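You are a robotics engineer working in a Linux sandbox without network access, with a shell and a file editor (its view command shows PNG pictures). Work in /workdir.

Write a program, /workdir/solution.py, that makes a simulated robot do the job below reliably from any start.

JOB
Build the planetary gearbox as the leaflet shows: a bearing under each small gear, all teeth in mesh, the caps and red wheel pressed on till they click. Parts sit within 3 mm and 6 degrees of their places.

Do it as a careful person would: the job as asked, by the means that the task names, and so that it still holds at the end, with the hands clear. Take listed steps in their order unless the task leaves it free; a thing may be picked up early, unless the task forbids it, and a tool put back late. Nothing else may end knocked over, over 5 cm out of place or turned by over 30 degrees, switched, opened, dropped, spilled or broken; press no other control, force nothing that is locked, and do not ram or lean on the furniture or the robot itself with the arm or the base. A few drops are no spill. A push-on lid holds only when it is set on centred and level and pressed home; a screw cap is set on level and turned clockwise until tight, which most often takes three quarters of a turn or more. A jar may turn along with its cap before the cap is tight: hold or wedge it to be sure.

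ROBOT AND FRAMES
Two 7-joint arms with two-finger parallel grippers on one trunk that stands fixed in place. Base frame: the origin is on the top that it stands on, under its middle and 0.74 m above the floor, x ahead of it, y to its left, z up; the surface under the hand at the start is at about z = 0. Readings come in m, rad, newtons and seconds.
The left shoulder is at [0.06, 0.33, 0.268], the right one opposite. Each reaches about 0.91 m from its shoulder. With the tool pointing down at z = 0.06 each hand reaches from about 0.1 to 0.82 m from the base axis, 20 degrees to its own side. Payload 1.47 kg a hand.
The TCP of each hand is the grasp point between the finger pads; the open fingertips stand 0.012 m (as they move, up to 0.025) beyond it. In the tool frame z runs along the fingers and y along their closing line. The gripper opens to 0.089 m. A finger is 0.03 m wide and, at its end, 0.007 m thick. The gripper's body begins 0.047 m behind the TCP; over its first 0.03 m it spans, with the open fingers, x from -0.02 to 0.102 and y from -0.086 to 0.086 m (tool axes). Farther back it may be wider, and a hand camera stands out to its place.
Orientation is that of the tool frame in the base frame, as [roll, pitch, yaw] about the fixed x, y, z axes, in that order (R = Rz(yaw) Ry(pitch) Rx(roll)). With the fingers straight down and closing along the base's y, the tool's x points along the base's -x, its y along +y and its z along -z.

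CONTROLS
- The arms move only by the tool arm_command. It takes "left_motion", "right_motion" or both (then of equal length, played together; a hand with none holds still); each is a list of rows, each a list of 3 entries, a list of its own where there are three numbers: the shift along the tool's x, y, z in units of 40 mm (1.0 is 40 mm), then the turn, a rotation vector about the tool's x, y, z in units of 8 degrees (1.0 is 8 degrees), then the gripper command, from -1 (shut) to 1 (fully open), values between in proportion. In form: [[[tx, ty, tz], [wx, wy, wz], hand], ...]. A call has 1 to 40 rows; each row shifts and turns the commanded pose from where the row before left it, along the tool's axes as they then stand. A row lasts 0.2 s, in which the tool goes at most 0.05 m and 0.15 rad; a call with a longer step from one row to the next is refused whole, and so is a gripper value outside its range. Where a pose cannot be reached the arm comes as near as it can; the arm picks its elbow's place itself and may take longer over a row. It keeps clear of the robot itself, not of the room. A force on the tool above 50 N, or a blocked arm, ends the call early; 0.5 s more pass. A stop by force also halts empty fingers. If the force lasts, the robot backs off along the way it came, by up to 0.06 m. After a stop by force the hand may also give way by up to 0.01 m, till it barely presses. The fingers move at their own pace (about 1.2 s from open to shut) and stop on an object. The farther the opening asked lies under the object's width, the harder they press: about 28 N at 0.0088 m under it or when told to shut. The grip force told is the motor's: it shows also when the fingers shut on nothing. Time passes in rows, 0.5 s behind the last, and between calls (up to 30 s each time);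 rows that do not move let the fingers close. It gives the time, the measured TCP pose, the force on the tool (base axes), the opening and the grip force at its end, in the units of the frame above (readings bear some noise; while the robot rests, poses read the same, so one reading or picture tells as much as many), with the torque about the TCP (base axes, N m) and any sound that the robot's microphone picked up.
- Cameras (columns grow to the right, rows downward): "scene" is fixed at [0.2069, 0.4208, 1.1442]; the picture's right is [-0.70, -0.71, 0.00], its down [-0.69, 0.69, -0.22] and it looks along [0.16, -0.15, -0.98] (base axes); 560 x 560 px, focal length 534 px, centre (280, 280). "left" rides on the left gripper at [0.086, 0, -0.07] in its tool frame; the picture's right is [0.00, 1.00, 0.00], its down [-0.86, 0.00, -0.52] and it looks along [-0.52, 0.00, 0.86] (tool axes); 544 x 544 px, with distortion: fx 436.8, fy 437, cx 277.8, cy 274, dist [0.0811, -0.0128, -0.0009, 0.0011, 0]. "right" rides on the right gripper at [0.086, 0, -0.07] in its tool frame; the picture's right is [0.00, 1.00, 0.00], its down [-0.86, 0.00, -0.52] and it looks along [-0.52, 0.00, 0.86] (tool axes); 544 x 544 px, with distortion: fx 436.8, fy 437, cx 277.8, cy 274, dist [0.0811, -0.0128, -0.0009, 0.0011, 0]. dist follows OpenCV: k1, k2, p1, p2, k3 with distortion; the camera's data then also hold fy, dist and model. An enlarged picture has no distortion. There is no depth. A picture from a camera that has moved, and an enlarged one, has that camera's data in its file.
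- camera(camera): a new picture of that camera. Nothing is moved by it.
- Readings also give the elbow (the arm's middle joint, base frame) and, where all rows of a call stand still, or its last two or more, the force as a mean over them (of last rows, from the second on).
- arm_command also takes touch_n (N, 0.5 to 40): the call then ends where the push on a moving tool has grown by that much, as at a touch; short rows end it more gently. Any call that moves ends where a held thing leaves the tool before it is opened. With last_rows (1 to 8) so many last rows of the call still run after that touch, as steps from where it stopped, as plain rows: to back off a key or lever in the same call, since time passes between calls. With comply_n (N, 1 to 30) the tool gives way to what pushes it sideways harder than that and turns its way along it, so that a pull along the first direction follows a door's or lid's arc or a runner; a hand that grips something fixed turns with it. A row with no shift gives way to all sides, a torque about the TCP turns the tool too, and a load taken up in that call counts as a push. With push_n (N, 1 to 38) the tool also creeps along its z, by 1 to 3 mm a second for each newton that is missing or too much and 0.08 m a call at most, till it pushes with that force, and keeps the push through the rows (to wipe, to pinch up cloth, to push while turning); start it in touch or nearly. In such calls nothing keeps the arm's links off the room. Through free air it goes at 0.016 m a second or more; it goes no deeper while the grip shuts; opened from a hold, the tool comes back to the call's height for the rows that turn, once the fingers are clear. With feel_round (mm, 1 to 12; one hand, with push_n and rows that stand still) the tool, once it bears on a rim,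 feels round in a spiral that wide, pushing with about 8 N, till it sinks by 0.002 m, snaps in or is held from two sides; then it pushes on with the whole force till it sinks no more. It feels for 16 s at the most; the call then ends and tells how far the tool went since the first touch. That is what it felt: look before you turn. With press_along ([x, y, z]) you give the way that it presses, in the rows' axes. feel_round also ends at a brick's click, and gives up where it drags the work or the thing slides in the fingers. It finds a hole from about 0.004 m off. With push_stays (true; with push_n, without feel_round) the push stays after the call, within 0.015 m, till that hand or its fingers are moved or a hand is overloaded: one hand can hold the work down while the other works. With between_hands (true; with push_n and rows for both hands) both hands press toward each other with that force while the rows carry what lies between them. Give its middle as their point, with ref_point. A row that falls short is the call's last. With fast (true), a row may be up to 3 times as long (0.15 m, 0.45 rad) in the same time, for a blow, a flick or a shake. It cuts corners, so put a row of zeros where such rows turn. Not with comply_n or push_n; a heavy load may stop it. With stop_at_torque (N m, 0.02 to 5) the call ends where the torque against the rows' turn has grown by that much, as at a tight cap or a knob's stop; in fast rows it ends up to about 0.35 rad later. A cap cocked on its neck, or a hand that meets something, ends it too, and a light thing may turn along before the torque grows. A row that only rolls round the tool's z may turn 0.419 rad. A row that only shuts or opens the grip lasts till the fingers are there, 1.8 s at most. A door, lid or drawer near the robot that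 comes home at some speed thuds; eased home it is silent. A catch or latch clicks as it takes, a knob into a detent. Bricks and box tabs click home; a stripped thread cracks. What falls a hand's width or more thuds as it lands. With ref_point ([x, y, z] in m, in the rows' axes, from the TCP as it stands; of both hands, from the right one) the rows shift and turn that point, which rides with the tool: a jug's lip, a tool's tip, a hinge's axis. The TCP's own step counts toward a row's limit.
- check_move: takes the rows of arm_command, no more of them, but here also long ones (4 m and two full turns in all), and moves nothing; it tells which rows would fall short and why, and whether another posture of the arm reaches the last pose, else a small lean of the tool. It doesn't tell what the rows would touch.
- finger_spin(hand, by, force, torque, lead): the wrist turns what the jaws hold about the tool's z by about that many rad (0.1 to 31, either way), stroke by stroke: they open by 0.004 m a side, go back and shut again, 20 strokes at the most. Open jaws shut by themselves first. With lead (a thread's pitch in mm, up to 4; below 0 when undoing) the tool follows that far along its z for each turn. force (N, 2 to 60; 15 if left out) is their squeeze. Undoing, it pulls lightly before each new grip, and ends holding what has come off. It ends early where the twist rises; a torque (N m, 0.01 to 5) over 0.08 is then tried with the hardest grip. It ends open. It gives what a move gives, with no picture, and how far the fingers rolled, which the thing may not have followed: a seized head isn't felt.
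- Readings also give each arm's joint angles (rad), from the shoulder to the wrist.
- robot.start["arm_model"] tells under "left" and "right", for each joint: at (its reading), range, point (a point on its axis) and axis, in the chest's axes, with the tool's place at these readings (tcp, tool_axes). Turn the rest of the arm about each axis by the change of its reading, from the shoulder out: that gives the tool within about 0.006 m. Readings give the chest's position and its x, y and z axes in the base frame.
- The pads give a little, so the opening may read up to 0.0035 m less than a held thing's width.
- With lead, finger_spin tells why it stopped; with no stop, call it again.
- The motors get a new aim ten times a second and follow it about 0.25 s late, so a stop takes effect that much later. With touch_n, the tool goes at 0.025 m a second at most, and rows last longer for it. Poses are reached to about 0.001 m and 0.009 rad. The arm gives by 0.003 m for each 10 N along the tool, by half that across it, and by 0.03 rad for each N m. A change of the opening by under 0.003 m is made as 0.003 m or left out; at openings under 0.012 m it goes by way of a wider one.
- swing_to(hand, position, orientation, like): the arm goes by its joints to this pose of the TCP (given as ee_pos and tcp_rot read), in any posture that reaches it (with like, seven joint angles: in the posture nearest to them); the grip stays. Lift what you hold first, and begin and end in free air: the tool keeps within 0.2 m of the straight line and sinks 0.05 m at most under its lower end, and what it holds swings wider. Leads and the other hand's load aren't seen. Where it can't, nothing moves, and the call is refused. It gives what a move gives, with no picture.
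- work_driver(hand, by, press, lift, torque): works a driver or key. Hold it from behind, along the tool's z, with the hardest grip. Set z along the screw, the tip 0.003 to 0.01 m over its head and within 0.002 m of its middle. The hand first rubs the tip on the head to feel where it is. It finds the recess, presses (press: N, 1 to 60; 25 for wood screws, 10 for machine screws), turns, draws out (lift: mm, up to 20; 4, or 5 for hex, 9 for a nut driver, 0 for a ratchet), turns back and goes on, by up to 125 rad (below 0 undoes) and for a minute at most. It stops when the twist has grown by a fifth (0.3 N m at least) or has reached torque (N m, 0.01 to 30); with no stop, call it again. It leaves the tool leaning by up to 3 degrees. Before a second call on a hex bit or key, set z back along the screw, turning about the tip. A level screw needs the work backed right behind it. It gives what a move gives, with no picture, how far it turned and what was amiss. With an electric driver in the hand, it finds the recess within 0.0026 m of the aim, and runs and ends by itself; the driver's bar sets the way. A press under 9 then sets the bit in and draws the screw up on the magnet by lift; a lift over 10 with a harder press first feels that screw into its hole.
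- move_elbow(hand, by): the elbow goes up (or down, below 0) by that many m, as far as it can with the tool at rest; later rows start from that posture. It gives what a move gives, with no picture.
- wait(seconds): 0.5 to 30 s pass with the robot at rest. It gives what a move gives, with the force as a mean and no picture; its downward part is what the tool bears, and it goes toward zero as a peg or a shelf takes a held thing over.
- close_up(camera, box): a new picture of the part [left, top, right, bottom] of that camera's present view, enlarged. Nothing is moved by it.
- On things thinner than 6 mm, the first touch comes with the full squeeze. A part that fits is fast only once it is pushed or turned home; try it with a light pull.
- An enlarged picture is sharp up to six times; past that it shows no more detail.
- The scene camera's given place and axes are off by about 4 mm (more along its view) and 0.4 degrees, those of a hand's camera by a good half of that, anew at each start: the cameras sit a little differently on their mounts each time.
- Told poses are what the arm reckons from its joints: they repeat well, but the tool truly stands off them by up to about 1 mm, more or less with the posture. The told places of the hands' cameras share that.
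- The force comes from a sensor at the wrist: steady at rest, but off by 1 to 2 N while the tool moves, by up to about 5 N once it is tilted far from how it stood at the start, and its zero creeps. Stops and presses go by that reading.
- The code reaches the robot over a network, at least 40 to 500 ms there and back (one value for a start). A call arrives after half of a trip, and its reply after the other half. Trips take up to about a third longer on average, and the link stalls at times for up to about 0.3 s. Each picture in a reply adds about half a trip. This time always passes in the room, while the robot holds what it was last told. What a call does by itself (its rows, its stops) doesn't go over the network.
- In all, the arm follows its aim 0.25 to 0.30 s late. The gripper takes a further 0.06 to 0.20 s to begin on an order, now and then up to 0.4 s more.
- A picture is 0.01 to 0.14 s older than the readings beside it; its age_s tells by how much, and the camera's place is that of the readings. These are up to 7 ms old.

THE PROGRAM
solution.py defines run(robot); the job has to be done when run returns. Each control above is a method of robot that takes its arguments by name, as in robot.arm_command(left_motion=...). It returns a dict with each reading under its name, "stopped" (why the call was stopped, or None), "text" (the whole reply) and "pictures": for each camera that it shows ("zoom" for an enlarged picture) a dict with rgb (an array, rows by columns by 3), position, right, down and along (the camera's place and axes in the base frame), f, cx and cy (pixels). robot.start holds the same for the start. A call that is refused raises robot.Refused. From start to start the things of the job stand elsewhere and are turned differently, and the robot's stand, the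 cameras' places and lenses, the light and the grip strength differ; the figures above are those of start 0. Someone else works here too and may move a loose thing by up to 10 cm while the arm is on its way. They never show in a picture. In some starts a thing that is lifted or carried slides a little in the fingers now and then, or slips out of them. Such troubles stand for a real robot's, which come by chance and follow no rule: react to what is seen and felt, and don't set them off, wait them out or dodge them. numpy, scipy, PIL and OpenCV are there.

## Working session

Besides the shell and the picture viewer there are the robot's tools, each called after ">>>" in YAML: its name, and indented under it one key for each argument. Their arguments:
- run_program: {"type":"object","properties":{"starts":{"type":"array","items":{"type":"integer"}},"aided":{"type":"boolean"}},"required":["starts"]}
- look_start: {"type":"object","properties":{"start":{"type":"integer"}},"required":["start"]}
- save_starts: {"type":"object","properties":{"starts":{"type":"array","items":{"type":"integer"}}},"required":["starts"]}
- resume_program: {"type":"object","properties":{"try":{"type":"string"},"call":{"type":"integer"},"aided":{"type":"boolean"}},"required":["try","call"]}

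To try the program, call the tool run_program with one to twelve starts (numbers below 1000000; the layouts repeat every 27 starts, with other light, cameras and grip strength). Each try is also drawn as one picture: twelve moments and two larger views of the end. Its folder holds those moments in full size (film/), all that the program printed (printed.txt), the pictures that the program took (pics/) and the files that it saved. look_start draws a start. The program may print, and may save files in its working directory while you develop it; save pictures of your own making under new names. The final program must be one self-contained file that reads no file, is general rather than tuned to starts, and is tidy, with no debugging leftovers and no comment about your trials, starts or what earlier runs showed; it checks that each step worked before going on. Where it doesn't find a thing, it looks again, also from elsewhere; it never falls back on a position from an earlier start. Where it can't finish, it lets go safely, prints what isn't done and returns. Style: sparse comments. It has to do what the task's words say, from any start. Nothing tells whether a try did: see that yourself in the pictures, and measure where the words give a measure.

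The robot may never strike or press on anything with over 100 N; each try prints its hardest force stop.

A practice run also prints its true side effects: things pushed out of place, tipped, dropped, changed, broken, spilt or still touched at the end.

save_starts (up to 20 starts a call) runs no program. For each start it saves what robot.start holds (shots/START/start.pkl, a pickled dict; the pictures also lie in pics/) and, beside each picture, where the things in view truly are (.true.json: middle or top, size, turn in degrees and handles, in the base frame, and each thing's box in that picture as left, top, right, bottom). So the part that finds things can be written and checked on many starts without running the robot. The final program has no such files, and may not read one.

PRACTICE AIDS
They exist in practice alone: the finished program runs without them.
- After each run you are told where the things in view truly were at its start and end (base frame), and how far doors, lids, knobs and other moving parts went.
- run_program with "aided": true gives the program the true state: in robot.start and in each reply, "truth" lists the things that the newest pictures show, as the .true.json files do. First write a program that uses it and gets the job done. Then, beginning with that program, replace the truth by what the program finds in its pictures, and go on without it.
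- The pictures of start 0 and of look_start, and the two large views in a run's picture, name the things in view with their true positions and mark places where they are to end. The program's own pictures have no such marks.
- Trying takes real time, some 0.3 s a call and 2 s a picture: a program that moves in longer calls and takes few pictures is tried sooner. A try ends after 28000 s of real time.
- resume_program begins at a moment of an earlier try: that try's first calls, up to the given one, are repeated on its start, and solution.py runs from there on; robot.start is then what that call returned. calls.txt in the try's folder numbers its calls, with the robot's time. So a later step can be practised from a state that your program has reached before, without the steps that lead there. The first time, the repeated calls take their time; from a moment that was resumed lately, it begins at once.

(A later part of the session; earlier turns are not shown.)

```bash
cd /workdir; ls; ls dev; wc -l dev/p*.py; cat dev/build.sh
```

```text
__pycache__
dev
pics
runs
shots
solution.py
start0
tmp
build.sh
cam.py
colours.py
dims.py
dims2.py
e_drop.py
e_log.py
e_probe.py
e_right.py
e_survey.py
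insp.py
leaf.pkl
mont.py
p1_geometry.py
p2_parts.py
p3_arms.py
p4_views.py
p5_finding.py
p6_control.py
p7_table.py
p8_skills.py
p9_job.py
replay.py
state.py
x0.py
x1.py
   103 dev/p1_geometry.py
   198 dev/p2_parts.py
   192 dev/p3_arms.py
   192 dev/p4_views.py
   186 dev/p5_finding.py
   137 dev/p6_control.py
   322 dev/p7_table.py
   513 dev/p8_skills.py
   243 dev/p9_job.py
  2086 total
#!/bin/bash
# build.sh [extra file]: final program, or with a dev-only tail
cd /workdir; cat dev/p[0-9]_*.py "$@" > solution.py; python -m py_compile solution.py && wc -l solution.py
```

```bash
cd /workdir; cat dev/p8_skills.py
```

```text
# ---------------------------------------------------------------- measuring

FAIR_FIT, GOOD_FIT, SURE_FIT, PLAIN_FIT = .48, .6, .75, .87
FIXED = 1e-6


def screens_for(table, arm, view, thing):
    near = [t for t in table.things(thing) if apart(t.middle, thing.middle) < t.shape.radius + thing.shape.radius + .06]
    return arm.screens(view) + [(np.eye(4), table.room.drums)] + [(t.pose, t.shape.drums) for t in near]


def own_turns(kind, half=np.pi, step=.7 * MM):
    """Turns about a thing's axis that are worth trying."""
    return yaws(min(half, KINDS[kind].pitch / 2), step / SHAPES[kind].radius)


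def fit_standing(view, thing, screens, reach=5 * MM):
    spread = (reach, reach, .5 * MM, .004, .004, .3 if KINDS[thing.kind].pitch else FIXED)
    return Fit(view, thing.shape, thing.pose, spread, screens).solve((reach, reach, 0), own_turns(thing.kind))


def fit_askew(view, thing, screens, lean):
    """Fits a thing that may lean by so much more or less, and lie a little higher or lower."""
    spin, large = .3 if KINDS[thing.kind].pitch else FIXED, thing.kind in LARGE
    spins = own_turns(thing.kind, .1 if thing.kind == 'cover' else np.pi, 1.5 * MM)
    leans = lambda step: grid(span(lean, step), span(lean, step), [0])
    turns = spins if large else [turn + tilt for turn in spins for tilt in leans(max(.5 * lean, .12))]
    reach, axes = .012 if large else .003, thing.pose[:3, :3]
    fit = Fit(view, thing.shape, thing.pose, (.005, .005, .005, lean, lean, spin), screens, axes)
    rough, _ = fit.solve((reach, reach, .003), turns, 1.5 * MM)
    fit = Fit(view, thing.shape, rough, (.003, .003, .004, lean, lean, spin), screens, rough[:3, :3])
    return fit.solve((.002, .002, .003), leans(.05) if large else [(0, 0, 0)], MM)


def settle(view, thing):
    """Turns a reversible thing's better end up, and puts one that is nearly on the table onto it."""
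    if thing.kind in REVERSIBLE and thing.pose[2, 2] < 0:
        thing.pose = turned(thing.pose, np.pi * thing.pose[:3, 0], thing.middle)
    if thing.bottom < .003 and thing.kind != 'cover':
        thing.pose = shifted(thing.pose, view.drop(view.project(thing.middle), thing.middle[2] - thing.bottom) - thing.middle)


def fit_loose(view, thing, screens):
    """The best fit, starting from each of the poses that the thing may have."""
    fits = []
    for T in (thing.pose, *thing.others):
        guess = Thing(thing.kind, T)
        standing = lean_of(T) < DEG and thing.kind != 'cover'
        if standing:
            T, quality = fit_standing(view, guess, screens)
            fits.append((quality + .04, T))
        if not standing or fits[-1][0] < SURE_FIT:
            T, quality = fit_askew(view, guess, screens, .25 if thing.unsure else .1)
            fits.append((quality + .1 * min(Thing(thing.kind, T).bottom / .003 + 1, 0), T))
        if fits[-1][0] > (PLAIN_FIT if thing.unsure else SURE_FIT) or not thing.unsure and len(fits) > 3:
            break
    quality, T = max(fits, key=lambda fit: fit[0])
    log('measured', thing.kind, Thing(thing.kind, T).middle / MM, 'axis', yaw_of(T[:, 2:]) / DEG, 'lean', lean_of(T) / DEG, 'n', len(fits), 'q', quality)
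    return quality, T


def measure(table, arm, thing):
    """Finds a loose thing's pose in an enlarged picture; False if it is not there."""
    view = arm.zoom(thing.middle, thing.size + (.012 if thing.unsure or thing.kind in LARGE else .005))
    quality, T = fit_loose(view, thing, screens_for(table, arm, view, thing))
    if quality < (FAIR_FIT if thing.measured and norm((T - thing.pose)[:3, 3]) < .003 else GOOD_FIT):
        return False
    thing.pose, thing.others, thing.measured, thing.unsure = T, (), True, False
    if lean_of(T) > DEG:
        settle(view, thing)
    return True


def examine(table, thing):
    """Looks closely at a thing that may have fallen, from several sides if need be; forgets it if it is none."""
    arms = sorted(table.arms, key=lambda a: abs(apart(a.chain.shoulder, thing.middle) - .42) - .1 * a.calibrated)
    looked = False
    for arm in (arms[0], arms[0], arms[1], arms[0], arms[1]):
        with contextlib.suppress(Trouble):
            table.travel(arm, table.random.permutation(lookouts(table, arm, thing, 2))[0])
            thing.doubt, thing.measured, looked = np.inf, False, True
            table.observe(arm)
            if thing not in table.loose or measure(table, arm, thing):
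                return
    if looked:
        table.loose.remove(thing)


def measure_load(arm, view, reach):
    """Fits the held thing anew, as it may have slid or swivelled between the pads."""
    tool, load = arm.tool_in(view), arm.load
    spin = .05 if KINDS[load.kind].pitch else FIXED
    held = Thing(load.kind, tool @ load.pose)
    axes = held.pose[:3, :3] @ flat(0, 0, 0, yaw_of(inverse(load.pose)))[:3, :3]
    axes = np.c_[np.cross(tool[:3, 1], axes[:, 2]), tool[:3, 1], axes[:, 2]]
    fit = Fit(view, held.shape, held.pose, (reach, .7 * MM, reach, .01, min(20 * reach, .2), spin), arm.screens(view)[:1],
              axes, apply(tool, arm.hold.at))
    turns = [turn + (0, swivel, 0) for turn in own_turns(load.kind, .6 * reach / load.shape.radius)
             for swivel in span(30 * reach, .1)]
    T, quality = fit.solve((reach, .6 * MM, reach), turns, max(.6 * MM, .1 * reach))
    if quality < (FAIR_FIT if norm((T - held.pose)[:3, 3]) < .002 else GOOD_FIT):
        log('in hand LOST', quality)
        return False
    load.pose = inverse(tool) @ T
    # Distance is what a picture tells worst, so the height at which it was taken counts more, unless it has slid.
    slid = load.middle - Thing(load.kind, inverse(arm.hold.tool)).middle
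    ray, up = unit(load.middle - apply(inverse(tool), view.eye)), load.pose[:3, 2]
    log('in hand', slid / MM, turn_of(load.pose @ arm.hold.tool) / DEG, 'ray', slid @ ray / MM, 'q', quality)
    if abs(slid @ up) < 1.1 * MM and load.kind not in LARGE:
        load.pose = shifted(load.pose, -.6 * (slid @ up) * (ray @ up) / max((ray @ up) ** 2, .5) * ray)
    return True


def zoom_on_load(arm, margin):
    held = Thing(arm.load.kind, arm.aim @ arm.load.pose)
    return arm.zoom(held.middle, held.size + margin)


def find_load(arm, view):
    return measure_load(arm, view, .005) or measure_load(arm, zoom_on_load(arm, .012), .012)


def fit_base(table, arm, view, reach=.005, turn=.03, step=MM):
    base = table.base
    spread = (reach, reach, .3 * MM if arm.calibrated else .003, .001, .001, turn)
    fit = Fit(view, base.shape, level(base.pose), spread, screens_for(table, arm, view, base))
    return fit.solve((reach, reach, 0), yaws(turn, 10 * step), step, 4)


def locate_base(table, arm):
    """Brings the base's pose up to date from where the hand is; gives the picture."""
    view, last = arm.look(), table.base.pose
    T, quality = fit_base(table, arm, view)
    log('base', (inverse(last) @ T)[:3, 3] / MM, turn_of(inverse(last) @ T) / MM, 'z', T[2, 3] / MM, 'q', quality)
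    if quality < (FAIR_FIT if norm((T - last)[:3, 3]) < .003 else GOOD_FIT):
        arm.rise(.14)
        view = arm.look()
        T, quality = seek_base(table, arm, view)
        if quality < GOOD_FIT:
            raise Trouble('the base is not to be seen')
    table.move_base(T)
    if norm((T - last)[:3, 3]) > .01:
        table.loose = [t for t in table.loose if not table.on_base(t.middle)]
        raise Trouble('the base has been moved')
    return view


def seek_base(table, arm, view):
    """Fits the base all round where it stood."""
    last, fits = table.base.pose, []
    for place in grid(span(.1, .05), span(.1, .05), [0]):
        table.move_base(shifted(last, place))
        fits.append(fit_base(table, arm, view, .028, .6, 4 * MM))
    table.move_base(last)
    log('sought', max(fits, key=lambda fit: fit[1])[0][:3, 3] / MM, np.sort([f[1] for f in fits])[-8:])
    return max(fits, key=lambda fit: fit[1])


def read_gears(table, arm, view):
    """Brings the turns of the sun and the planets up to date, as far as their teeth show."""
    for gear in (t for t in table.built if t.kind in GEARS):
        screens = screens_for(table, arm, view, gear)
        teeth = Shape(gear_teeth(), gear.shape.drums, gear.shape.sides[:0])
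        if len(visible_edges(view, teeth, gear.pose, screens)) > 40:
            fit = Fit(view, teeth, gear.pose, (.5 * MM, .5 * MM, .4 * MM, .003, .003, .3), screens)
            T, quality = fit.solve(turns=own_turns(gear.kind))
            if quality > GOOD_FIT:
                gear.pose = gear.pose @ flat(0, 0, 0, yaw_of(inverse(gear.pose) @ T))


def orient_base(table, arm):
    """Finds the bare base's turn, of which only the pins tell the quarter."""
    base, spread = table.base, (.01, .01, .01, .01, .01, .1)
    table.travel(arm, table.random.permutation(lookouts(table, arm, base, 3))[0])
    view = table.observe(arm)
    rough, _ = Fit(view, base.shape, base.pose, spread, arm.screens(view)).solve((.014, .014, .01), yaws(.15, .025), 2 * MM, 6)
    pins = Shape(base.shape.edges[norm(base.shape.edges[:, :2]) < .05], base.shape.drums, base.shape.sides[:4])
    quarters = [rough @ flat(0, 0, 0, i * np.pi / 2) for i in range(4)]
    quality = [Fit(view, pins, T, [MM] * 3 + [.003] * 3, arm.screens(view)).refine(np.zeros(6), .3 * MM)[0] for T in quarters]
    log('orient', rough[:3, 3] / MM, np.array(quality))
    second, best = np.sort(quality)[-2:]
    if best > .5 and best > second + .1:
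        base.pose, base.measured = level(quarters[np.argmax(quality)]), True


def lookouts(table, arm, thing, least):
    """Poses over a thing with the camera on all the sides that the arm allows, at least so many."""
    inward = unit((arm.chain.shoulder - thing.middle) * (1, 1, 0))
    for offset in (0, .04, -.04, .08, -.08, .13, -.13):
        tips = thing.middle * (1, 1, 0) + offset * inward + (.13 + abs(offset)) * UP
        tools = np.array([tool_at(tips, yaw, gap=WIDE_OPEN) for yaw in np.arange(24) * 15 * DEG])
        q, fine = arm.chain.solve(tools)
        fine &= table.gaps(arm, q, arm.body(), [])[0] > .025
        fine &= [arm.lens.inside(arm.sight(tool).project(thing.middle), 90) for tool in tools]
        if fine.sum() >= least:
            return tools[fine][np.argsort(q[fine, 6] * -np.sign(arm.joints[6] + 1e-9))]
    raise Trouble(f'the {arm.hand} hand cannot look down on the {thing.kind}')


def calibrate(table, arm, thing):
    """Looks at one thing from several sides; what does not agree is the error of the camera's mount."""
    large, tools, seen = thing.kind in LARGE, lookouts(table, arm, thing, 10), []
    for i in np.linspace(0, len(tools) - 1, 5).astype(int):
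        if len(seen) < 4 or len(tools) < 20:
            with contextlib.suppress(Trouble):
                table.travel(arm, tools[i])
                view = arm.look() if large else arm.zoom(thing.middle, thing.size + .015)
                spread = (.01, .01, .01, .01, .01, .05 if KINDS[thing.kind].pitch else FIXED)
                fit = Fit(view, thing.shape, thing.pose, spread, screens_for(table, arm, view, thing))
                T, quality = fit.solve((.012, .012, .012), own_turns(thing.kind, .03 if thing.measured else .1, 1.5 * MM), 1.5 * MM, 6)
                log('  calib', T[:3, 3] / MM, quality)
                if quality > GOOD_FIT + .1:
                    seen.append((view.told, inverse(view.frame) @ T))
                    thing.pose, thing.measured = level(T, thing.pose[2, 3]), True

    def misfit(x):
        mount, true = pose(x[:3], x[3:6]), thing.pose @ pose(x[6:9], x[9:])
        errors = [inverse(true) @ told @ mount @ T for told, T in seen]
        return np.r_[np.ravel([(E[:3, 3] / (.2 * MM), turn_of(E) * large / .002) for E in errors]),
                     x[:3] / (.0025, .0025, .005), x[3:6] / .004, (true[2, 3] - thing.pose[2, 3]) / (.3 * MM), x[9:] / (.004, .004, 1)]

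    if len(seen) >= 3:
        x = least_squares(misfit, np.zeros(12), x_scale=MM).x
        log('calibrated', arm.hand, thing.kind, len(seen), x / MM, 'rms', np.sqrt((misfit(x) ** 2).mean()))
        if (misfit(x) ** 2).mean() < 1.5:
            arm.mount, arm.calibrated = pose(x[:3], x[3:6]), True
            thing.pose = thing.pose @ flat(*x[6:8], 0, x[11])


# ---------------------------------------------------------------- ways to hold a thing

HOVER = .12
PICK_SLACK, PLACE_SLACK = .013, .005
SCORES = (1.25, .95, -1)
PITCHES = np.array([0, 15, -15, 30, -30, 38, -38, 45, -45, 55]) * DEG
# How the tool slants as it takes a fallen thing, and how far it can turn from there before it meets the table.
RIGHTINGS = np.array([(0, 58), (15, 70), (30, 86), (38, 94), (30, 66), (45, 79), (55, 89)]) * DEG


@dataclass
class Hold:
    """The tool in the thing's frame, the gripped point in the tool's, the width there, and the turn after which it repeats."""
    tool: np.ndarray
    at: np.ndarray
    width: float
    step: float
    aslant: bool = False

    def tools(self, T):
        axis = UP if self.aslant else T[:3, 2]
        return np.array([turned(T @ self.tool, a * axis, T[:3, 3]) for a in np.arange(0, 2 * np.pi - 1e-6, self.step)])


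def pinch(at, yaw, pitch, width, step=15 * DEG):
    """The fingertips come down to the point; leaning about its closing line, the tool grips with their low corner."""
    inset = min(1.6 * MM / max(abs(np.tan(pitch)), 1e-9), .015)
    tool = tool_at(at + inset * abs(np.sin(pitch)) * UP, yaw, pitch, width) @ pose((np.sign(pitch) * (.015 - inset), 0, 0))
    return Hold(tool, apply(inverse(tool), at + .004 * UP), width, step)


def holds(kind, pitch):
    spec = KINDS[kind]
    if kind == 'ring':
        wall = (.066 - spec.width / 2) * heading(5 * DEG) + spec.tips * UP
        return [pinch(wall, side * 90 * DEG + 5 * DEG, pitch, spec.width, spec.pitch) for side in (-1, 1)]
    if kind in GEARS:
        # On the flats of its hub a gear does not turn as the fingers shut.
        return [pinch(spec.tips * UP, turn * DEG, pitch, spec.width, spec.pitch) for turn in ((7.5, 22.5) if pitch else (7.5,))]
    return [pinch(spec.tips * UP, 0, pitch, spec.width, spec.pitch if kind == 'cover' else 15 * DEG)]


def hold_aslant(thing, T, camera_side, slant, turn):
    """Takes a fallen thing, which may as well be said to lie at T, with the tool slanting toward its top.

    Gives how sure the hold is, the hold, and the thing's attitude once its top is turned up by turn.
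    """
    top, gear, height = yaw_of(T[:, 2:]), thing.kind in GEARS, thing.shape.height
    width = .038 if gear else KINDS[thing.kind].width
    waist = apply(T, (.007 if gear else max(height / 2, height - .007)) * UP)
    after = Thing(thing.kind, turned(thing.pose, turn * heading(top - np.pi / 2)))
    tool = inverse(thing.pose) @ tool_at(waist, top + np.pi * (camera_side < 0), -camera_side * slant, width)
    offsets = grid(span(.012, .001), [0], np.arange(.002, .013, .001))
    corners = offsets[:, None] + [(x, 0, tip_reach(width)) for x in (-.016, .016)]
    taking, setting = (apply(t.pose @ tool, corners)[..., 2].min(1) - t.bottom for t in (thing, after))
    sure = np.minimum(offsets[:, 2], .015 - abs(offsets[:, 0])).clip(0, .007) + .3 * setting.clip(None, 0) - (taking < .002)
    offset = offsets[sure.argmax()]
    step = 30 * DEG if lean_of(T) > 170 * DEG else 2 * np.pi
    return sure.max(), Hold(tool @ pose(offset), tip_reach(width) * UP - offset, width, step, True), after.pose


def righting_holds(thing):
    """Holds that turn a fallen thing so far that it tips onto its foot, or onto its side if it is upside down."""
    found, topples = [], np.arctan2(thing.shape.radius, thing.shape.height / 2)
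    ends = [thing.pose] + [turned(thing.pose, np.pi * thing.pose[:3, 0], thing.middle)] * (thing.kind in REVERSIBLE)
    for T, camera_side, (slant, turn) in itertools.product(ends, (1, -1), RIGHTINGS):
        lean = lean_of(T)
        left = max(lean - turn - 90 * DEG * (lean > 150 * DEG), 0)
        if (turn > topples + 7 * DEG if lean > 150 * DEG else left < .8 * topples) and slant < lean + 10 * DEG:
            sure, hold, after = hold_aslant(thing, T, camera_side, slant, min(turn, lean))
            found.append((sure - .006 * (left / topples) ** 2, hold, after))
    return [(hold, after) for sure, hold, after in sorted(found, key=lambda f: -f[0]) if sure > -.1]


def shifting_holds(thing):
    """Holds that leave a fallen thing lying as it does."""
    holds = (hold_aslant(thing, thing.pose, side, slant, 0) for slant in PITCHES for side in (1, -1))
    return [(hold, after) for sure, hold, after in holds if sure > 0]


def hover_over(tool):
    """The tool raised till what it holds is clear of all that stands on the table; one that leans far also draws back."""
    back = -tool[:3, 2] * (1, 1, 0)
    return shifted(tool, max(HOVER - tool[2, 3], .06) * UP + .07 * back * (norm(back) > .4))


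def way_up(tool):
    return [tool, raised(tool, .035), hover_over(tool)]


def best_tool(table, arm, hold, T, but, slack, near=None, least=-1):
    """The roomiest way for the arm to apply the hold to a thing at T: a score and the tool's pose, or None."""
    tools = hold.tools(T)
    if near is not None:
        tools = tools[norm(turn_of(tools @ inverse(near))) < np.clip(.6 * hold.step, .4, 1)]
    if not len(tools) or apart(T[:3, 3], arm.chain.shoulder) > 1:
        return None
    q, fine = arm.chain.solve([T for tool in tools for T in way_up(tool)])
    q = q.reshape(-1, 3, 7)
    fine = fine.reshape(-1, 3).all(1) & (np.ptp(q, axis=1).max(1) < 1)
    if not fine.any():
        return None
    q, tools, body = q[fine], tools[fine], gripper_balls(min(hold.width + slack, WIDE_OPEN))
    room, things, _ = (g.reshape(-1, 3).min(1) for g in table.gaps(arm, q.reshape(-1, 7), body, table.things(but)))
    floor = table.gaps(arm, q[:, 0], body[body[:, 2] < -.02], [])[2]
    score = np.minimum(room / .035, 1) + np.minimum(things / .005, 1) - .03 * abs(q[:, 2, 6])
    if near is not None:
        score -= .3 * norm(turn_of(tools @ inverse(near)))
    # The balls are a little larger than the arm. What was planned gets some grace, so that a finer measurement does not upset it.
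    grace = near is not None
    score[(room < -.005 - .003 * grace) | (things < .3 * MM - .5 * MM * grace) | (floor < .008 - .002 * grace)] = -1
    return (score.max(), tools[score.argmax()]) if score.max() > least else None


def free_spots(table, thing, count=25):
    """Bare places with room for the thing and the fingers, nearest the way to the base first."""
    need = thing.shape.radius + .035
    size = 2 * int(np.ceil(need / .02)) + 1
    bare = cv2.erode(table.bare.reshape(len(CELLS[0]), -1).astype(np.uint8), cv2.getStructuringElement(cv2.MORPH_ELLIPSE, (size, size)))
    spots = table.cells[bare.ravel() > 0]
    for other in table.things(thing):
        spots = spots[apart(spots, other.middle) > need + other.shape.radius + (.03 if other is table.base else 0)]
    spots = spots[np.argsort(apart(spots, table.base.middle) + .5 * apart(spots, thing.middle))]
    chosen = []
    for spot in spots:
        if len(chosen) < count and all(apart(spot, other) > .045 for other in chosen):
            chosen.append(spot)
    return chosen


def resting_places(table, arm, thing, hold, attitude):
    """Poses with that attitude, or one turned about the vertical, in which the arm can well set the thing down."""
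    placed, hold = Thing(thing.kind, attitude), replace(hold, step=30 * DEG if hold.aslant else min(hold.step, 90 * DEG))
    for spot in free_spots(table, thing):
        T = shifted(attitude, spot - np.r_[placed.middle[:2], placed.bottom])
        if found := best_tool(table, arm, hold, T, thing, PICK_SLACK, least=1.7):
            yield found[1] @ inverse(hold.tool) if hold.aslant else T


def plan(table, things, seat):
    """Which thing an arm takes and how; and where to set it down first, if no hold serves for both ends."""
    kind, standing = things[0].kind, [t for t in things if not t.tipped]
    for least, pitches in itertools.product(SCORES, (PITCHES[:1], PITCHES[:3], PITCHES)) if standing else ():
        finishers = [(arm, hold, found[0] - abs(pitch)) for pitch in pitches for arm in table.arms for hold in holds(kind, pitch)
                     if (found := best_tool(table, arm, hold, seat, things[0], PLACE_SLACK, least=least))]
        direct = [(score + found[0], thing, arm, hold, found[1]) for thing in standing for arm, hold, score in finishers
                  if (found := best_tool(table, arm, hold, thing.pose, thing, PICK_SLACK, least=least))]
        if direct:
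            return *max(direct, key=lambda d: d[0] - .2 * apart(d[2].aim[:3, 3], d[1].middle))[1:], None
        for thing, pitch, arm in itertools.product(standing if finishers else (), PITCHES, table.arms):
            for hold in holds(kind, pitch):
                hold.step = hold.step if kind in LARGE else 5 * DEG
                found = best_tool(table, arm, hold, thing.pose, thing, PICK_SLACK, least=least)
                for T in resting_places(table, arm, thing, hold, level(thing.pose)) if found else ():
                    if any(best_tool(table, a, h, T, thing, PICK_SLACK, least=1.7) for a, h, _ in finishers):
                        return thing, arm, hold, found[1], T
    fallen = [t for t in things if t.tipped and kind not in LARGE]
    for least, righting, thing in itertools.product(SCORES, (True, False), fallen):
        for (hold, after), arm in itertools.product((righting_holds if righting else shifting_holds)(thing), table.arms):
            found = best_tool(table, arm, hold, thing.pose, thing, PICK_SLACK, least=least)
            for T in itertools.islice(resting_places(table, arm, thing, hold, after), 6) if found else ():
                if righting or any(best_tool(table, a, h, T, thing, PICK_SLACK, least=1.7)
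                                   for h, _ in righting_holds(Thing(kind, T)) for a in table.arms):
                    return thing, arm, hold, found[1], T
    raise Trouble(f'there is no way to bring the {kind} to its place')


# ---------------------------------------------------------------- taking and setting

def pick(table, arm, thing, hold, tool):
    arm.open(hold.width + PICK_SLACK)
    table.travel(arm, hover_over(tool))
    expected = replace(thing)
    table.observe(arm)
    if thing not in table.loose or apart(thing.middle, expected.middle) > .025:
        raise Trouble(f'the {thing.kind} is no longer there')
    if not measure(table, arm, thing):
        table.loose.remove(thing)
        table.dropped, table.lost_at = thing.kind, thing.middle
        raise Trouble(f'what looked like a {thing.kind} is none')
    change = inverse(expected.pose) @ thing.pose
    if thing.kind in REVERSIBLE and change[2, 2] < 0:
        thing.pose = turned(thing.pose, np.pi * thing.pose[:3, 0], thing.middle)
    if hold.aslant:
        thing.pose = thing.pose @ flat(0, 0, 0, -yaw_of(inverse(expected.pose) @ thing.pose))
    if norm((thing.pose - expected.pose)[:3, 2]) > 10 * DEG and (hold.aslant or thing.tipped):
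        raise Trouble(f'the {thing.kind} lies otherwise than it seemed')
    if not arm.calibrated and lean_of(thing.pose) < DEG:
        here = arm.aim
        with contextlib.suppress(Trouble):
            calibrate(table, arm, thing)
        table.travel(arm, here)
    found = best_tool(table, arm, hold, thing.pose, thing, PICK_SLACK, arm.aim)
    if not found:
        raise Trouble(f'there is no room to take the {thing.kind}')
    tool = found[1]
    above = raised(tool, 2 * (thing.middle[2] - thing.bottom) + .006)
    arm.follow(line(arm.aim, above, .01)[:-1])
    arm.follow(line(arm.aim, above, .004) + line(above, tool, .003), touch_n=6)
    if (arm.tool - tool)[2, 3] > .003:
        thing.measured = False
        table.barred.append((arm.hand, arm.joints))
        raise Trouble(f'the fingers met something above the {thing.kind}')
    arm.open(0)
    log('closed', arm.gap / MM, (arm.tool - tool)[:3, 3] / MM, arm.read('wrist_force'))
    if not -.005 < arm.gap - hold.width < .003:
        arm.open(hold.width + PICK_SLACK)
        raise Trouble(f'the {thing.kind} is not between the fingers')
    table.loose.remove(thing)
    tool = shifted(tool, (arm.tool - tool)[:3, 3])
    arm.hold = replace(hold, tool=inverse(thing.pose) @ tool, step=2 * np.pi if hold.aslant else min(hold.step, 90 * DEG))
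    arm.load = Thing(thing.kind, inverse(arm.hold.tool))
    lift(arm)
    arm.check_load()


def lift(arm):
    low, clear, high = way_up(arm.aim)
    free = raised(low, .014)
    arm.follow(line(low, free, .004) + line(free, clear, .012) + line(clear, high, .015))


def let_go(arm, slack):
    arm.open(arm.hold.width + slack)
    arm.load = None
    lift(arm)


def carry(table, arm, T, slack):
    found = best_tool(table, arm, arm.hold, T, None, slack)
    if not found:
        raise Trouble(f'there is no room for the {arm.load.kind}')
    table.travel(arm, hover_over(found[1]))
    arm.check_load()


def tool_for(arm, T):
    """The tool's pose that brings the load to T, or to the nearest pose that is as good."""
    off = yaw_of(inverse(T) @ arm.aim @ arm.load.pose)
    pitch = KINDS[arm.load.kind].pitch if arm.load.kind != 'wheel' else 0
    return T @ flat(0, 0, 0, off - wrap(off, pitch) if pitch else off) @ inverse(arm.load.pose)


def lower(arm, tool, start, force):
    """Goes down till the load touches, slowly from the start height on; gives the height that is left."""
    slow = raised(tool, min(start, (arm.aim - tool)[2, 3]))
    arm.follow(line(arm.aim, slow, .003) + line(slow, raised(tool, -.004), .0012), touch_n=force)
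    return (arm.tool - tool)[2, 3]


def set_down(table, arm, T):
    """Sets the load on a bare place: upright, or if it is held aslant, as it is, to tip from there."""
    carry(table, arm, T, PICK_SLACK)
    find_load(arm, table.observe(arm))
    thing = Thing(arm.load.kind, arm.aim @ arm.load.pose, .001, measured=True)
    if not arm.hold.aslant and not thing.tipped:
        thing.pose = turned(thing.pose, np.cross(thing.pose[:3, 2], UP))
    thing.pose = shifted(thing.pose, np.r_[(Thing(thing.kind, T).middle - thing.middle)[:2], -thing.bottom])
    if any(apart(t.middle, thing.middle) < t.shape.radius + thing.shape.radius + .015 for t in table.things()):
        raise Trouble('something lies on the bare place')
    tool = thing.pose @ inverse(arm.load.pose)
    fingers = carried(tool, gripper_balls(arm.gap))
    tool = raised(tool, max(.001 - (fingers[:, 2] - fingers[:, 3]).min(), 0) * (arm.hold.aslant or thing.tipped))
    arm.slide(raised(tool, .03), .012)
    height = lower(arm, tool, .005, 5)
    log('set down', height / MM, 'drop', (tool @ arm.load.pose - thing.pose)[2, 3] / MM, 'lean', lean_of(thing.pose) / DEG)
    arm.check_load()
    if height > .006:
        table.bare[apart(table.cells, thing.middle) < .03] = False
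        raise Trouble('something lies on the bare place')
    arm.rise(MM)
    if arm.hold.aslant or thing.tipped:
        table.dropped, thing.unsure, thing.measured = thing.kind, True, False
    let_go(arm, PICK_SLACK)
    table.loose.append(thing)


def put_aside(table, arm):
    held = Thing(arm.load.kind, arm.aim @ arm.load.pose)
    for T in resting_places(table, arm, held, arm.hold, held.pose if arm.hold.aslant else level(held.pose)):
        return set_down(table, arm, T)
    raise Trouble(f'there is no place to set the {held.kind} down')
```

```bash
cd /workdir; cat dev/p9_job.py; cat dev/e_log.py
```

```text
# ---------------------------------------------------------------- the job

@dataclass
class Step:
    """at: the seat on the base. entry: the height above it of the first touch. caught: below this it cannot fall off."""
    kind: str
    at: np.ndarray
    entry: float
    caught: float


STEPS = ([Step('bearing', p + .014 * UP, .013, .008) for p in PINS]
         + [Step('sun', .014 * UP, .008, .005)]
         + [Step('planet', p + .014 * UP, .014, .0062) for p in PINS[1:]]
         + [Step('ring', .012 * UP, .016, .008)]
         + [Step('spacer', p + .012 * UP, .048, .036) for p in POSTS]
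         + [Step('cover', .041 * UP, .023, .012)]
         + [Step('cap', p + .05 * UP, .010, .005) for p in POSTS]
         + [Step('wheel', .052 * UP, .012, .006)])
ATTEMPTS, PATIENCE = 30, 900


def seat_of(table, step):
    """Where the part belongs, turned so that its teeth meet the gaps of the gears already there."""
    turns = lambda kind: np.array([yaw_of(t.pose) - yaw_of(table.base.pose) for t in table.built if t.kind == kind])
    turn = 0.
    if step.kind == 'planet':
        turn = GEAR_PITCH / 2 - turns('sun')[0]
    elif step.kind == 'ring':
        turn = np.angle(np.exp(12j * turns('planet')).mean()) / 36 + RING_PITCH / 2
    return table.base.pose @ flat(*step.at, turn)


def line_up(table, arm, step):
    """Brings the load just over its seat; gives the tool's pose for the seat."""
    carry(table, arm, seat_of(table, step), PLACE_SLACK)
    view = locate_base(table, arm)
    if step.kind in ('planet', 'ring'):
        read_gears(table, arm, view)
    seat = seat_of(table, step)
    seen = find_load(arm, view)
    tool = tool_for(arm, seat)
    fingers = carried(tool[None], gripper_balls(arm.gap))
    if not seen or lean_of(arm.aim @ arm.load.pose) > 15 * DEG or gap_to_things(fingers, table.things())[0] < -MM:
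        raise Trouble(f'the {step.kind} does not sit well in the fingers')
    low = raised(tool, step.entry + .007)
    over = raised(low, max((arm.aim - low)[2, 3] - .01, 0))
    arm.follow(line(arm.aim, over, .01) + line(over, low, .008))
    arm.check_load()
    view = zoom_on_load(arm, .004)
    if not measure_load(arm, view, .002):
        raise Trouble(f'the {step.kind} does not sit well in the fingers')
    # The arm strays a little from its aim, and about half of that lasts.
    stray = (arm.tool_in(view) - arm.aim)[:3, 3]
    return shifted(tool_for(arm, seat), -.5 * stray)


def insert(table, arm, step, misses):
    """Sets the load on its seat; after a miss, the aim is varied a little."""
    tool = shifted(line_up(table, arm, step), .7 * MM * (misses > 1) * heading(2.4 * misses))
    height = lower(arm, tool, step.entry + .003, 5)
    log('lowered', height / MM, tool[:3, :3].T @ (arm.tool - tool)[:3, 3] / MM, tool[:3, :3].T @ arm.read('wrist_force'))
    for _ in range(3):
        before = height
        if .002 < height < step.entry - .001:
            height = lower(arm, tool, height, 9)
            log('  again', height / MM, tool[:3, :3].T @ (arm.tool - tool)[:3, 3] / MM, tool[:3, :3].T @ arm.read('wrist_force'))
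        if before - height < .001:
            break
    arm.check_load()
    if not -.003 < height < step.caught:
        raise Trouble(f'the {step.kind} does not go in')
    seat = seat_of(table, step)
    part = Thing(step.kind, seat @ flat(0, 0, 0, yaw_of(inverse(seat) @ arm.aim @ arm.load.pose)))
    let_go(arm, PLACE_SLACK)
    return part


def inspect(table, arm, part, step):
    """Checks that the part is down on its seat. If not, it counts as loose again."""
    view = arm.zoom(part.middle, part.size + .008)
    spin = .1 if KINDS[part.kind].pitch else FIXED
    fit = Fit(view, part.shape, part.pose, (.001, .001, .006, .04, .04, spin), screens_for(table, arm, view, part))
    T, quality = fit.solve((.0018, .0018, .006), own_turns(part.kind), keep=5)
    change = inverse(part.pose) @ T
    log('seated', change[:3, 3] / MM, turn_of(change) / DEG, 'q', quality)
    too_high = change[2, 3] > .002 + step.caught * (part.kind in PRESSED)
    if quality < GOOD_FIT or norm(change[:2, 3]) > .004 or lean_of(change) > 4 * DEG or too_high:
        table.dropped = part.kind
        if quality > GOOD_FIT:
            table.loose.append(Thing(part.kind, T, measured=True))
        else:
            table.lost_at = part.middle
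        raise Trouble(f'the {part.kind} is not in its place')
    part.pose = part.pose @ flat(0, 0, 0, yaw_of(change))


def press(table, arm, part):
    """Presses a part with the shut fingertips till it clicks."""
    choices = itertools.product(SCORES, PITCHES, ((arm, arm.aim), (arm, None), (table.other(arm), None)))
    for least, pitch, (arm, near) in choices:
        if found := best_tool(table, arm, pinch(part.shape.height * UP, 0, pitch, 0.), part.pose, part, 0., near, least):
            break
    else:
        raise Trouble(f'there is no room to press the {part.kind}')
    tool, clicks = found[1], table.clicks()
    if near is None or apart(arm.aim[:3, 3], tool[:3, 3]) > .04:
        table.travel(arm, raised(tool, .04))
    arm.slide(raised(tool, .025), .01)
    arm.open(0)
    arm.slide(raised(tool, .01), .005)
    for options in ({'touch_n': 20}, {'touch_n': 38}, {}):
        arm.slide(raised(tool, -.02), .001, **options)
        log('pressed', (arm.tool - tool)[:3, 3] / MM, arm.reply.get('heard'))
        if table.clicks() > clicks:
            break
    arm.rise(.04)


def recover(table):
    """Notes a load that is gone, and brings the hands up into free air."""
    for arm in table.arms:
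        if arm.load and not arm.holding:
            log('LOST', arm.load.kind, arm.tool[:3, 3] / MM)
            table.dropped, table.lost_at, arm.load = arm.load.kind, arm.tool[:3, 3] * (1, 1, 0), None
        if arm.aim[2, 3] < HOVER - .005:
            lift(arm)


def fetch(table, step):
    """Takes the step's part, or brings it a stage nearer to that. One that lies on the base comes first."""
    unbuilt = KINDS[step.kind].count - sum(t.kind == step.kind for t in table.built)
    if table.lost_at is not None:
        table.search({step.kind: unbuilt}, table.lost_at, 6)
        table.lost_at = None
    table.search({step.kind: 1})
    for thing in list(table.loose):
        if thing.kind == step.kind and thing.unsure and thing in table.loose:
            examine(table, thing)
    things = [t for t in table.loose if t.kind == step.kind]
    if not things:
        table.dropped = step.kind
        raise Trouble(f'no {step.kind} is to be seen')
    try:
        thing, arm, hold, tool, spot = plan(table, [t for t in things if table.on_base(t.middle)] or things, seat_of(table, step))
    except Trouble:
        table.barred.clear()
        table.loose = [t for t in table.loose if t not in things]
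        raise
    log('plan', arm.hand, thing.middle / MM, spot is not None, 'pitch', lean_of(tool @ DOWN) / DEG, 'lean', lean_of(thing.pose) / DEG)
    pick(table, arm, thing, hold, tool)
    if spot is not None:
        set_down(table, arm, spot @ hold.tool @ arm.load.pose if hold.aslant else spot)
    return spot is None


def do_step(table, step):
    """Gets one part into its place. A hold that has failed three times is given up for a new one."""
    part, misses, why, ready = None, 0, 'it took too many attempts', False
    deadline = table.clock() + PATIENCE
    for attempt in itertools.takewhile(lambda _: table.clock() < deadline, range(ATTEMPTS)):
        log('----', step.kind, attempt)
        try:
            if table.holder() and (not ready or misses and misses % 3 == 0):
                ready = False
                put_aside(table, table.holder())
                misses += misses > 0
            if not part:
                ready = bool(table.holder()) or fetch(table, step)
                if not ready:
                    continue
                arm, clicks, misses = table.holder(), table.clicks(), misses + 1
                placed = insert(table, arm, step, misses - 1)
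                inspect(table, arm, placed, step)
                table.built.append(part := placed)
            if step.kind in GEARS:
                read_gears(table, arm, arm.look())
            if step.kind in PRESSED and table.clicks() == clicks:
                press(table, arm, part)
                if table.clicks() == clicks:
                    raise Trouble(f'the {step.kind} does not click')
            return table.barred.clear()
        except Exception as trouble:
            log('TROUBLE', trouble)
            why = trouble
            recover(table)
    raise Trouble(why)


def prepare(table):
    """Finds the parts and the base's turn, and corrects the hand cameras on the largest things in their reach."""
    table.search({kind: spec.count for kind, spec in KINDS.items()})
    for attempt in range(8):
        if table.base and not table.base.measured:
            arms = sorted(table.arms, key=lambda a: abs(apart(a.chain.shoulder, table.base.middle) - .42))
            with contextlib.suppress(Trouble):
                orient_base(table, arms[attempt % 2])
        if table.base and table.base.measured:
            break
        if not table.base or attempt % 2:
            near, table.base = table.base and table.base.middle, None
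            table.search({'base': 1}, near)
    else:
        raise Trouble('the base is not to be seen')
    for arm, thing in itertools.product(arms, [table.base] + [t for t in table.loose if t.kind == 'ring']):
        if not arm.calibrated:
            with contextlib.suppress(Trouble):
                calibrate(table, arm, thing)
    table.barred.clear()


def withdraw(table):
    """Sets down what is still held, if need be right where it is, and takes the hands away from the work."""
    table.barred.clear()
    for _ in range(3):
            recover(table)
            if table.holder():
                put_aside(table, table.holder())
    if arm := table.holder():
        arm.slide(raised(arm.aim, -arm.aim[2, 3]), .003, touch_n=4)
        let_go(arm, PICK_SLACK)
    for arm in table.arms if table.base else ():
        table.park(arm, np.array([[*table.base.middle, .15]]))


def run(robot):
    table, done = None, 0
    try:
        table = Table(robot)
        prepare(table)
        for step in STEPS:
            do_step(table, step)
            done += 1
        print('The gearbox is built.')
    except Exception as trouble:
        log('TROUBLE final', trouble)
        print(f'Stopped, as {trouble}. Not done:', ', '.join(step.kind for step in STEPS[done:]))
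    if table:
        with contextlib.suppress(robot.Refused):
            withdraw(table)


import pickle, time
_PRINT = 3
_log, _pics, _t0, _state = open('log.txt', 'w'), [], time.time(), {'clock': 0, 'calls': 0, 'truth': []}


def log(*items):
    text = ' '.join(np.array2string(np.asarray(i), precision=2, suppress_small=True, separator=',', floatmode='fixed').replace(' ', '')
                    if isinstance(i, (float, np.ndarray, np.floating)) else str(i) for i in items)
    _log.write(f"[{_state['calls']} {_state['clock']:.0f}s p{len(_pics)}] {text}\n")
    _log.flush()
    if 'TROUBLE' in text:
        if not isinstance(items[-1], Trouble):
            import traceback
            _log.write('BUG ' + traceback.format_exc())
            _state['bugs'] = _state.get('bugs', 0) + 1
            if _state['bugs'] < 2:
                print('BUG', text[:80])
        _state['n'] = _state.get('n', 0) + 1
        if _state['n'] < _PRINT:
            print(_state['calls'], text[8:70])
        t = _state.get('table')
        if t is not None and _state['n'] < 30:
            pickle.dump(dict(leaflet=t.room.leaflet, bare=t.bare, barred=t.barred, dropped=t.dropped, wood=t.wood,
                             things=[[(x.kind, x.pose) for x in xs if x] for xs in ([t.base], t.built, t.loose)],
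                             arms=[(a.joints, a.gap, a.mount, a.load and (a.load.kind, a.load.pose)) for a in t.arms]),
                        open(f"t{_state['calls']}.pkl", 'wb'))


_prepare = prepare


def prepare(table):
    _state['table'] = table
    _prepare(table)


class _Spy:
    def __init__(self, robot):
        self._robot = robot
        self.start, self.Refused = robot.start, robot.Refused

    def __getattr__(self, name):
        def call(**k):
            _state['all'] = _state.get('all', 0) + 1
            if _state['all'] > 2200 or time.time() - _t0 > 4500:
                log('BUDGET')
                raise SystemExit('budget')
            r = getattr(self._robot, name)(**k)
            _state['calls'] += 1
            _state['clock'] = r.get('clock', _state['clock'])
            for picture in (r.get('pictures') or {}).values():
                _pics.append(_state['calls'])
                pickle.dump(dict(picture, truth=r.get('truth'), last=_state.get('last')), open(f'p{len(_pics):03d}.pkl', 'wb'))
            if name in ('arm_command', 'swing_to'):
                _state['last'] = {key: v for key, v in r.items() if key not in ('pictures', 'truth')}
                if r['stopped'] and 'as much as was asked' not in r['stopped']:
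                    log('STOP', name, r['stopped'])
            return r
        return call


_run = run


def run(robot):
    pickle.dump(robot.start, open('start.pkl', 'wb'))
    try:
        _run(_Spy(robot))
    finally:
        log('end', round(time.time() - _t0))
```

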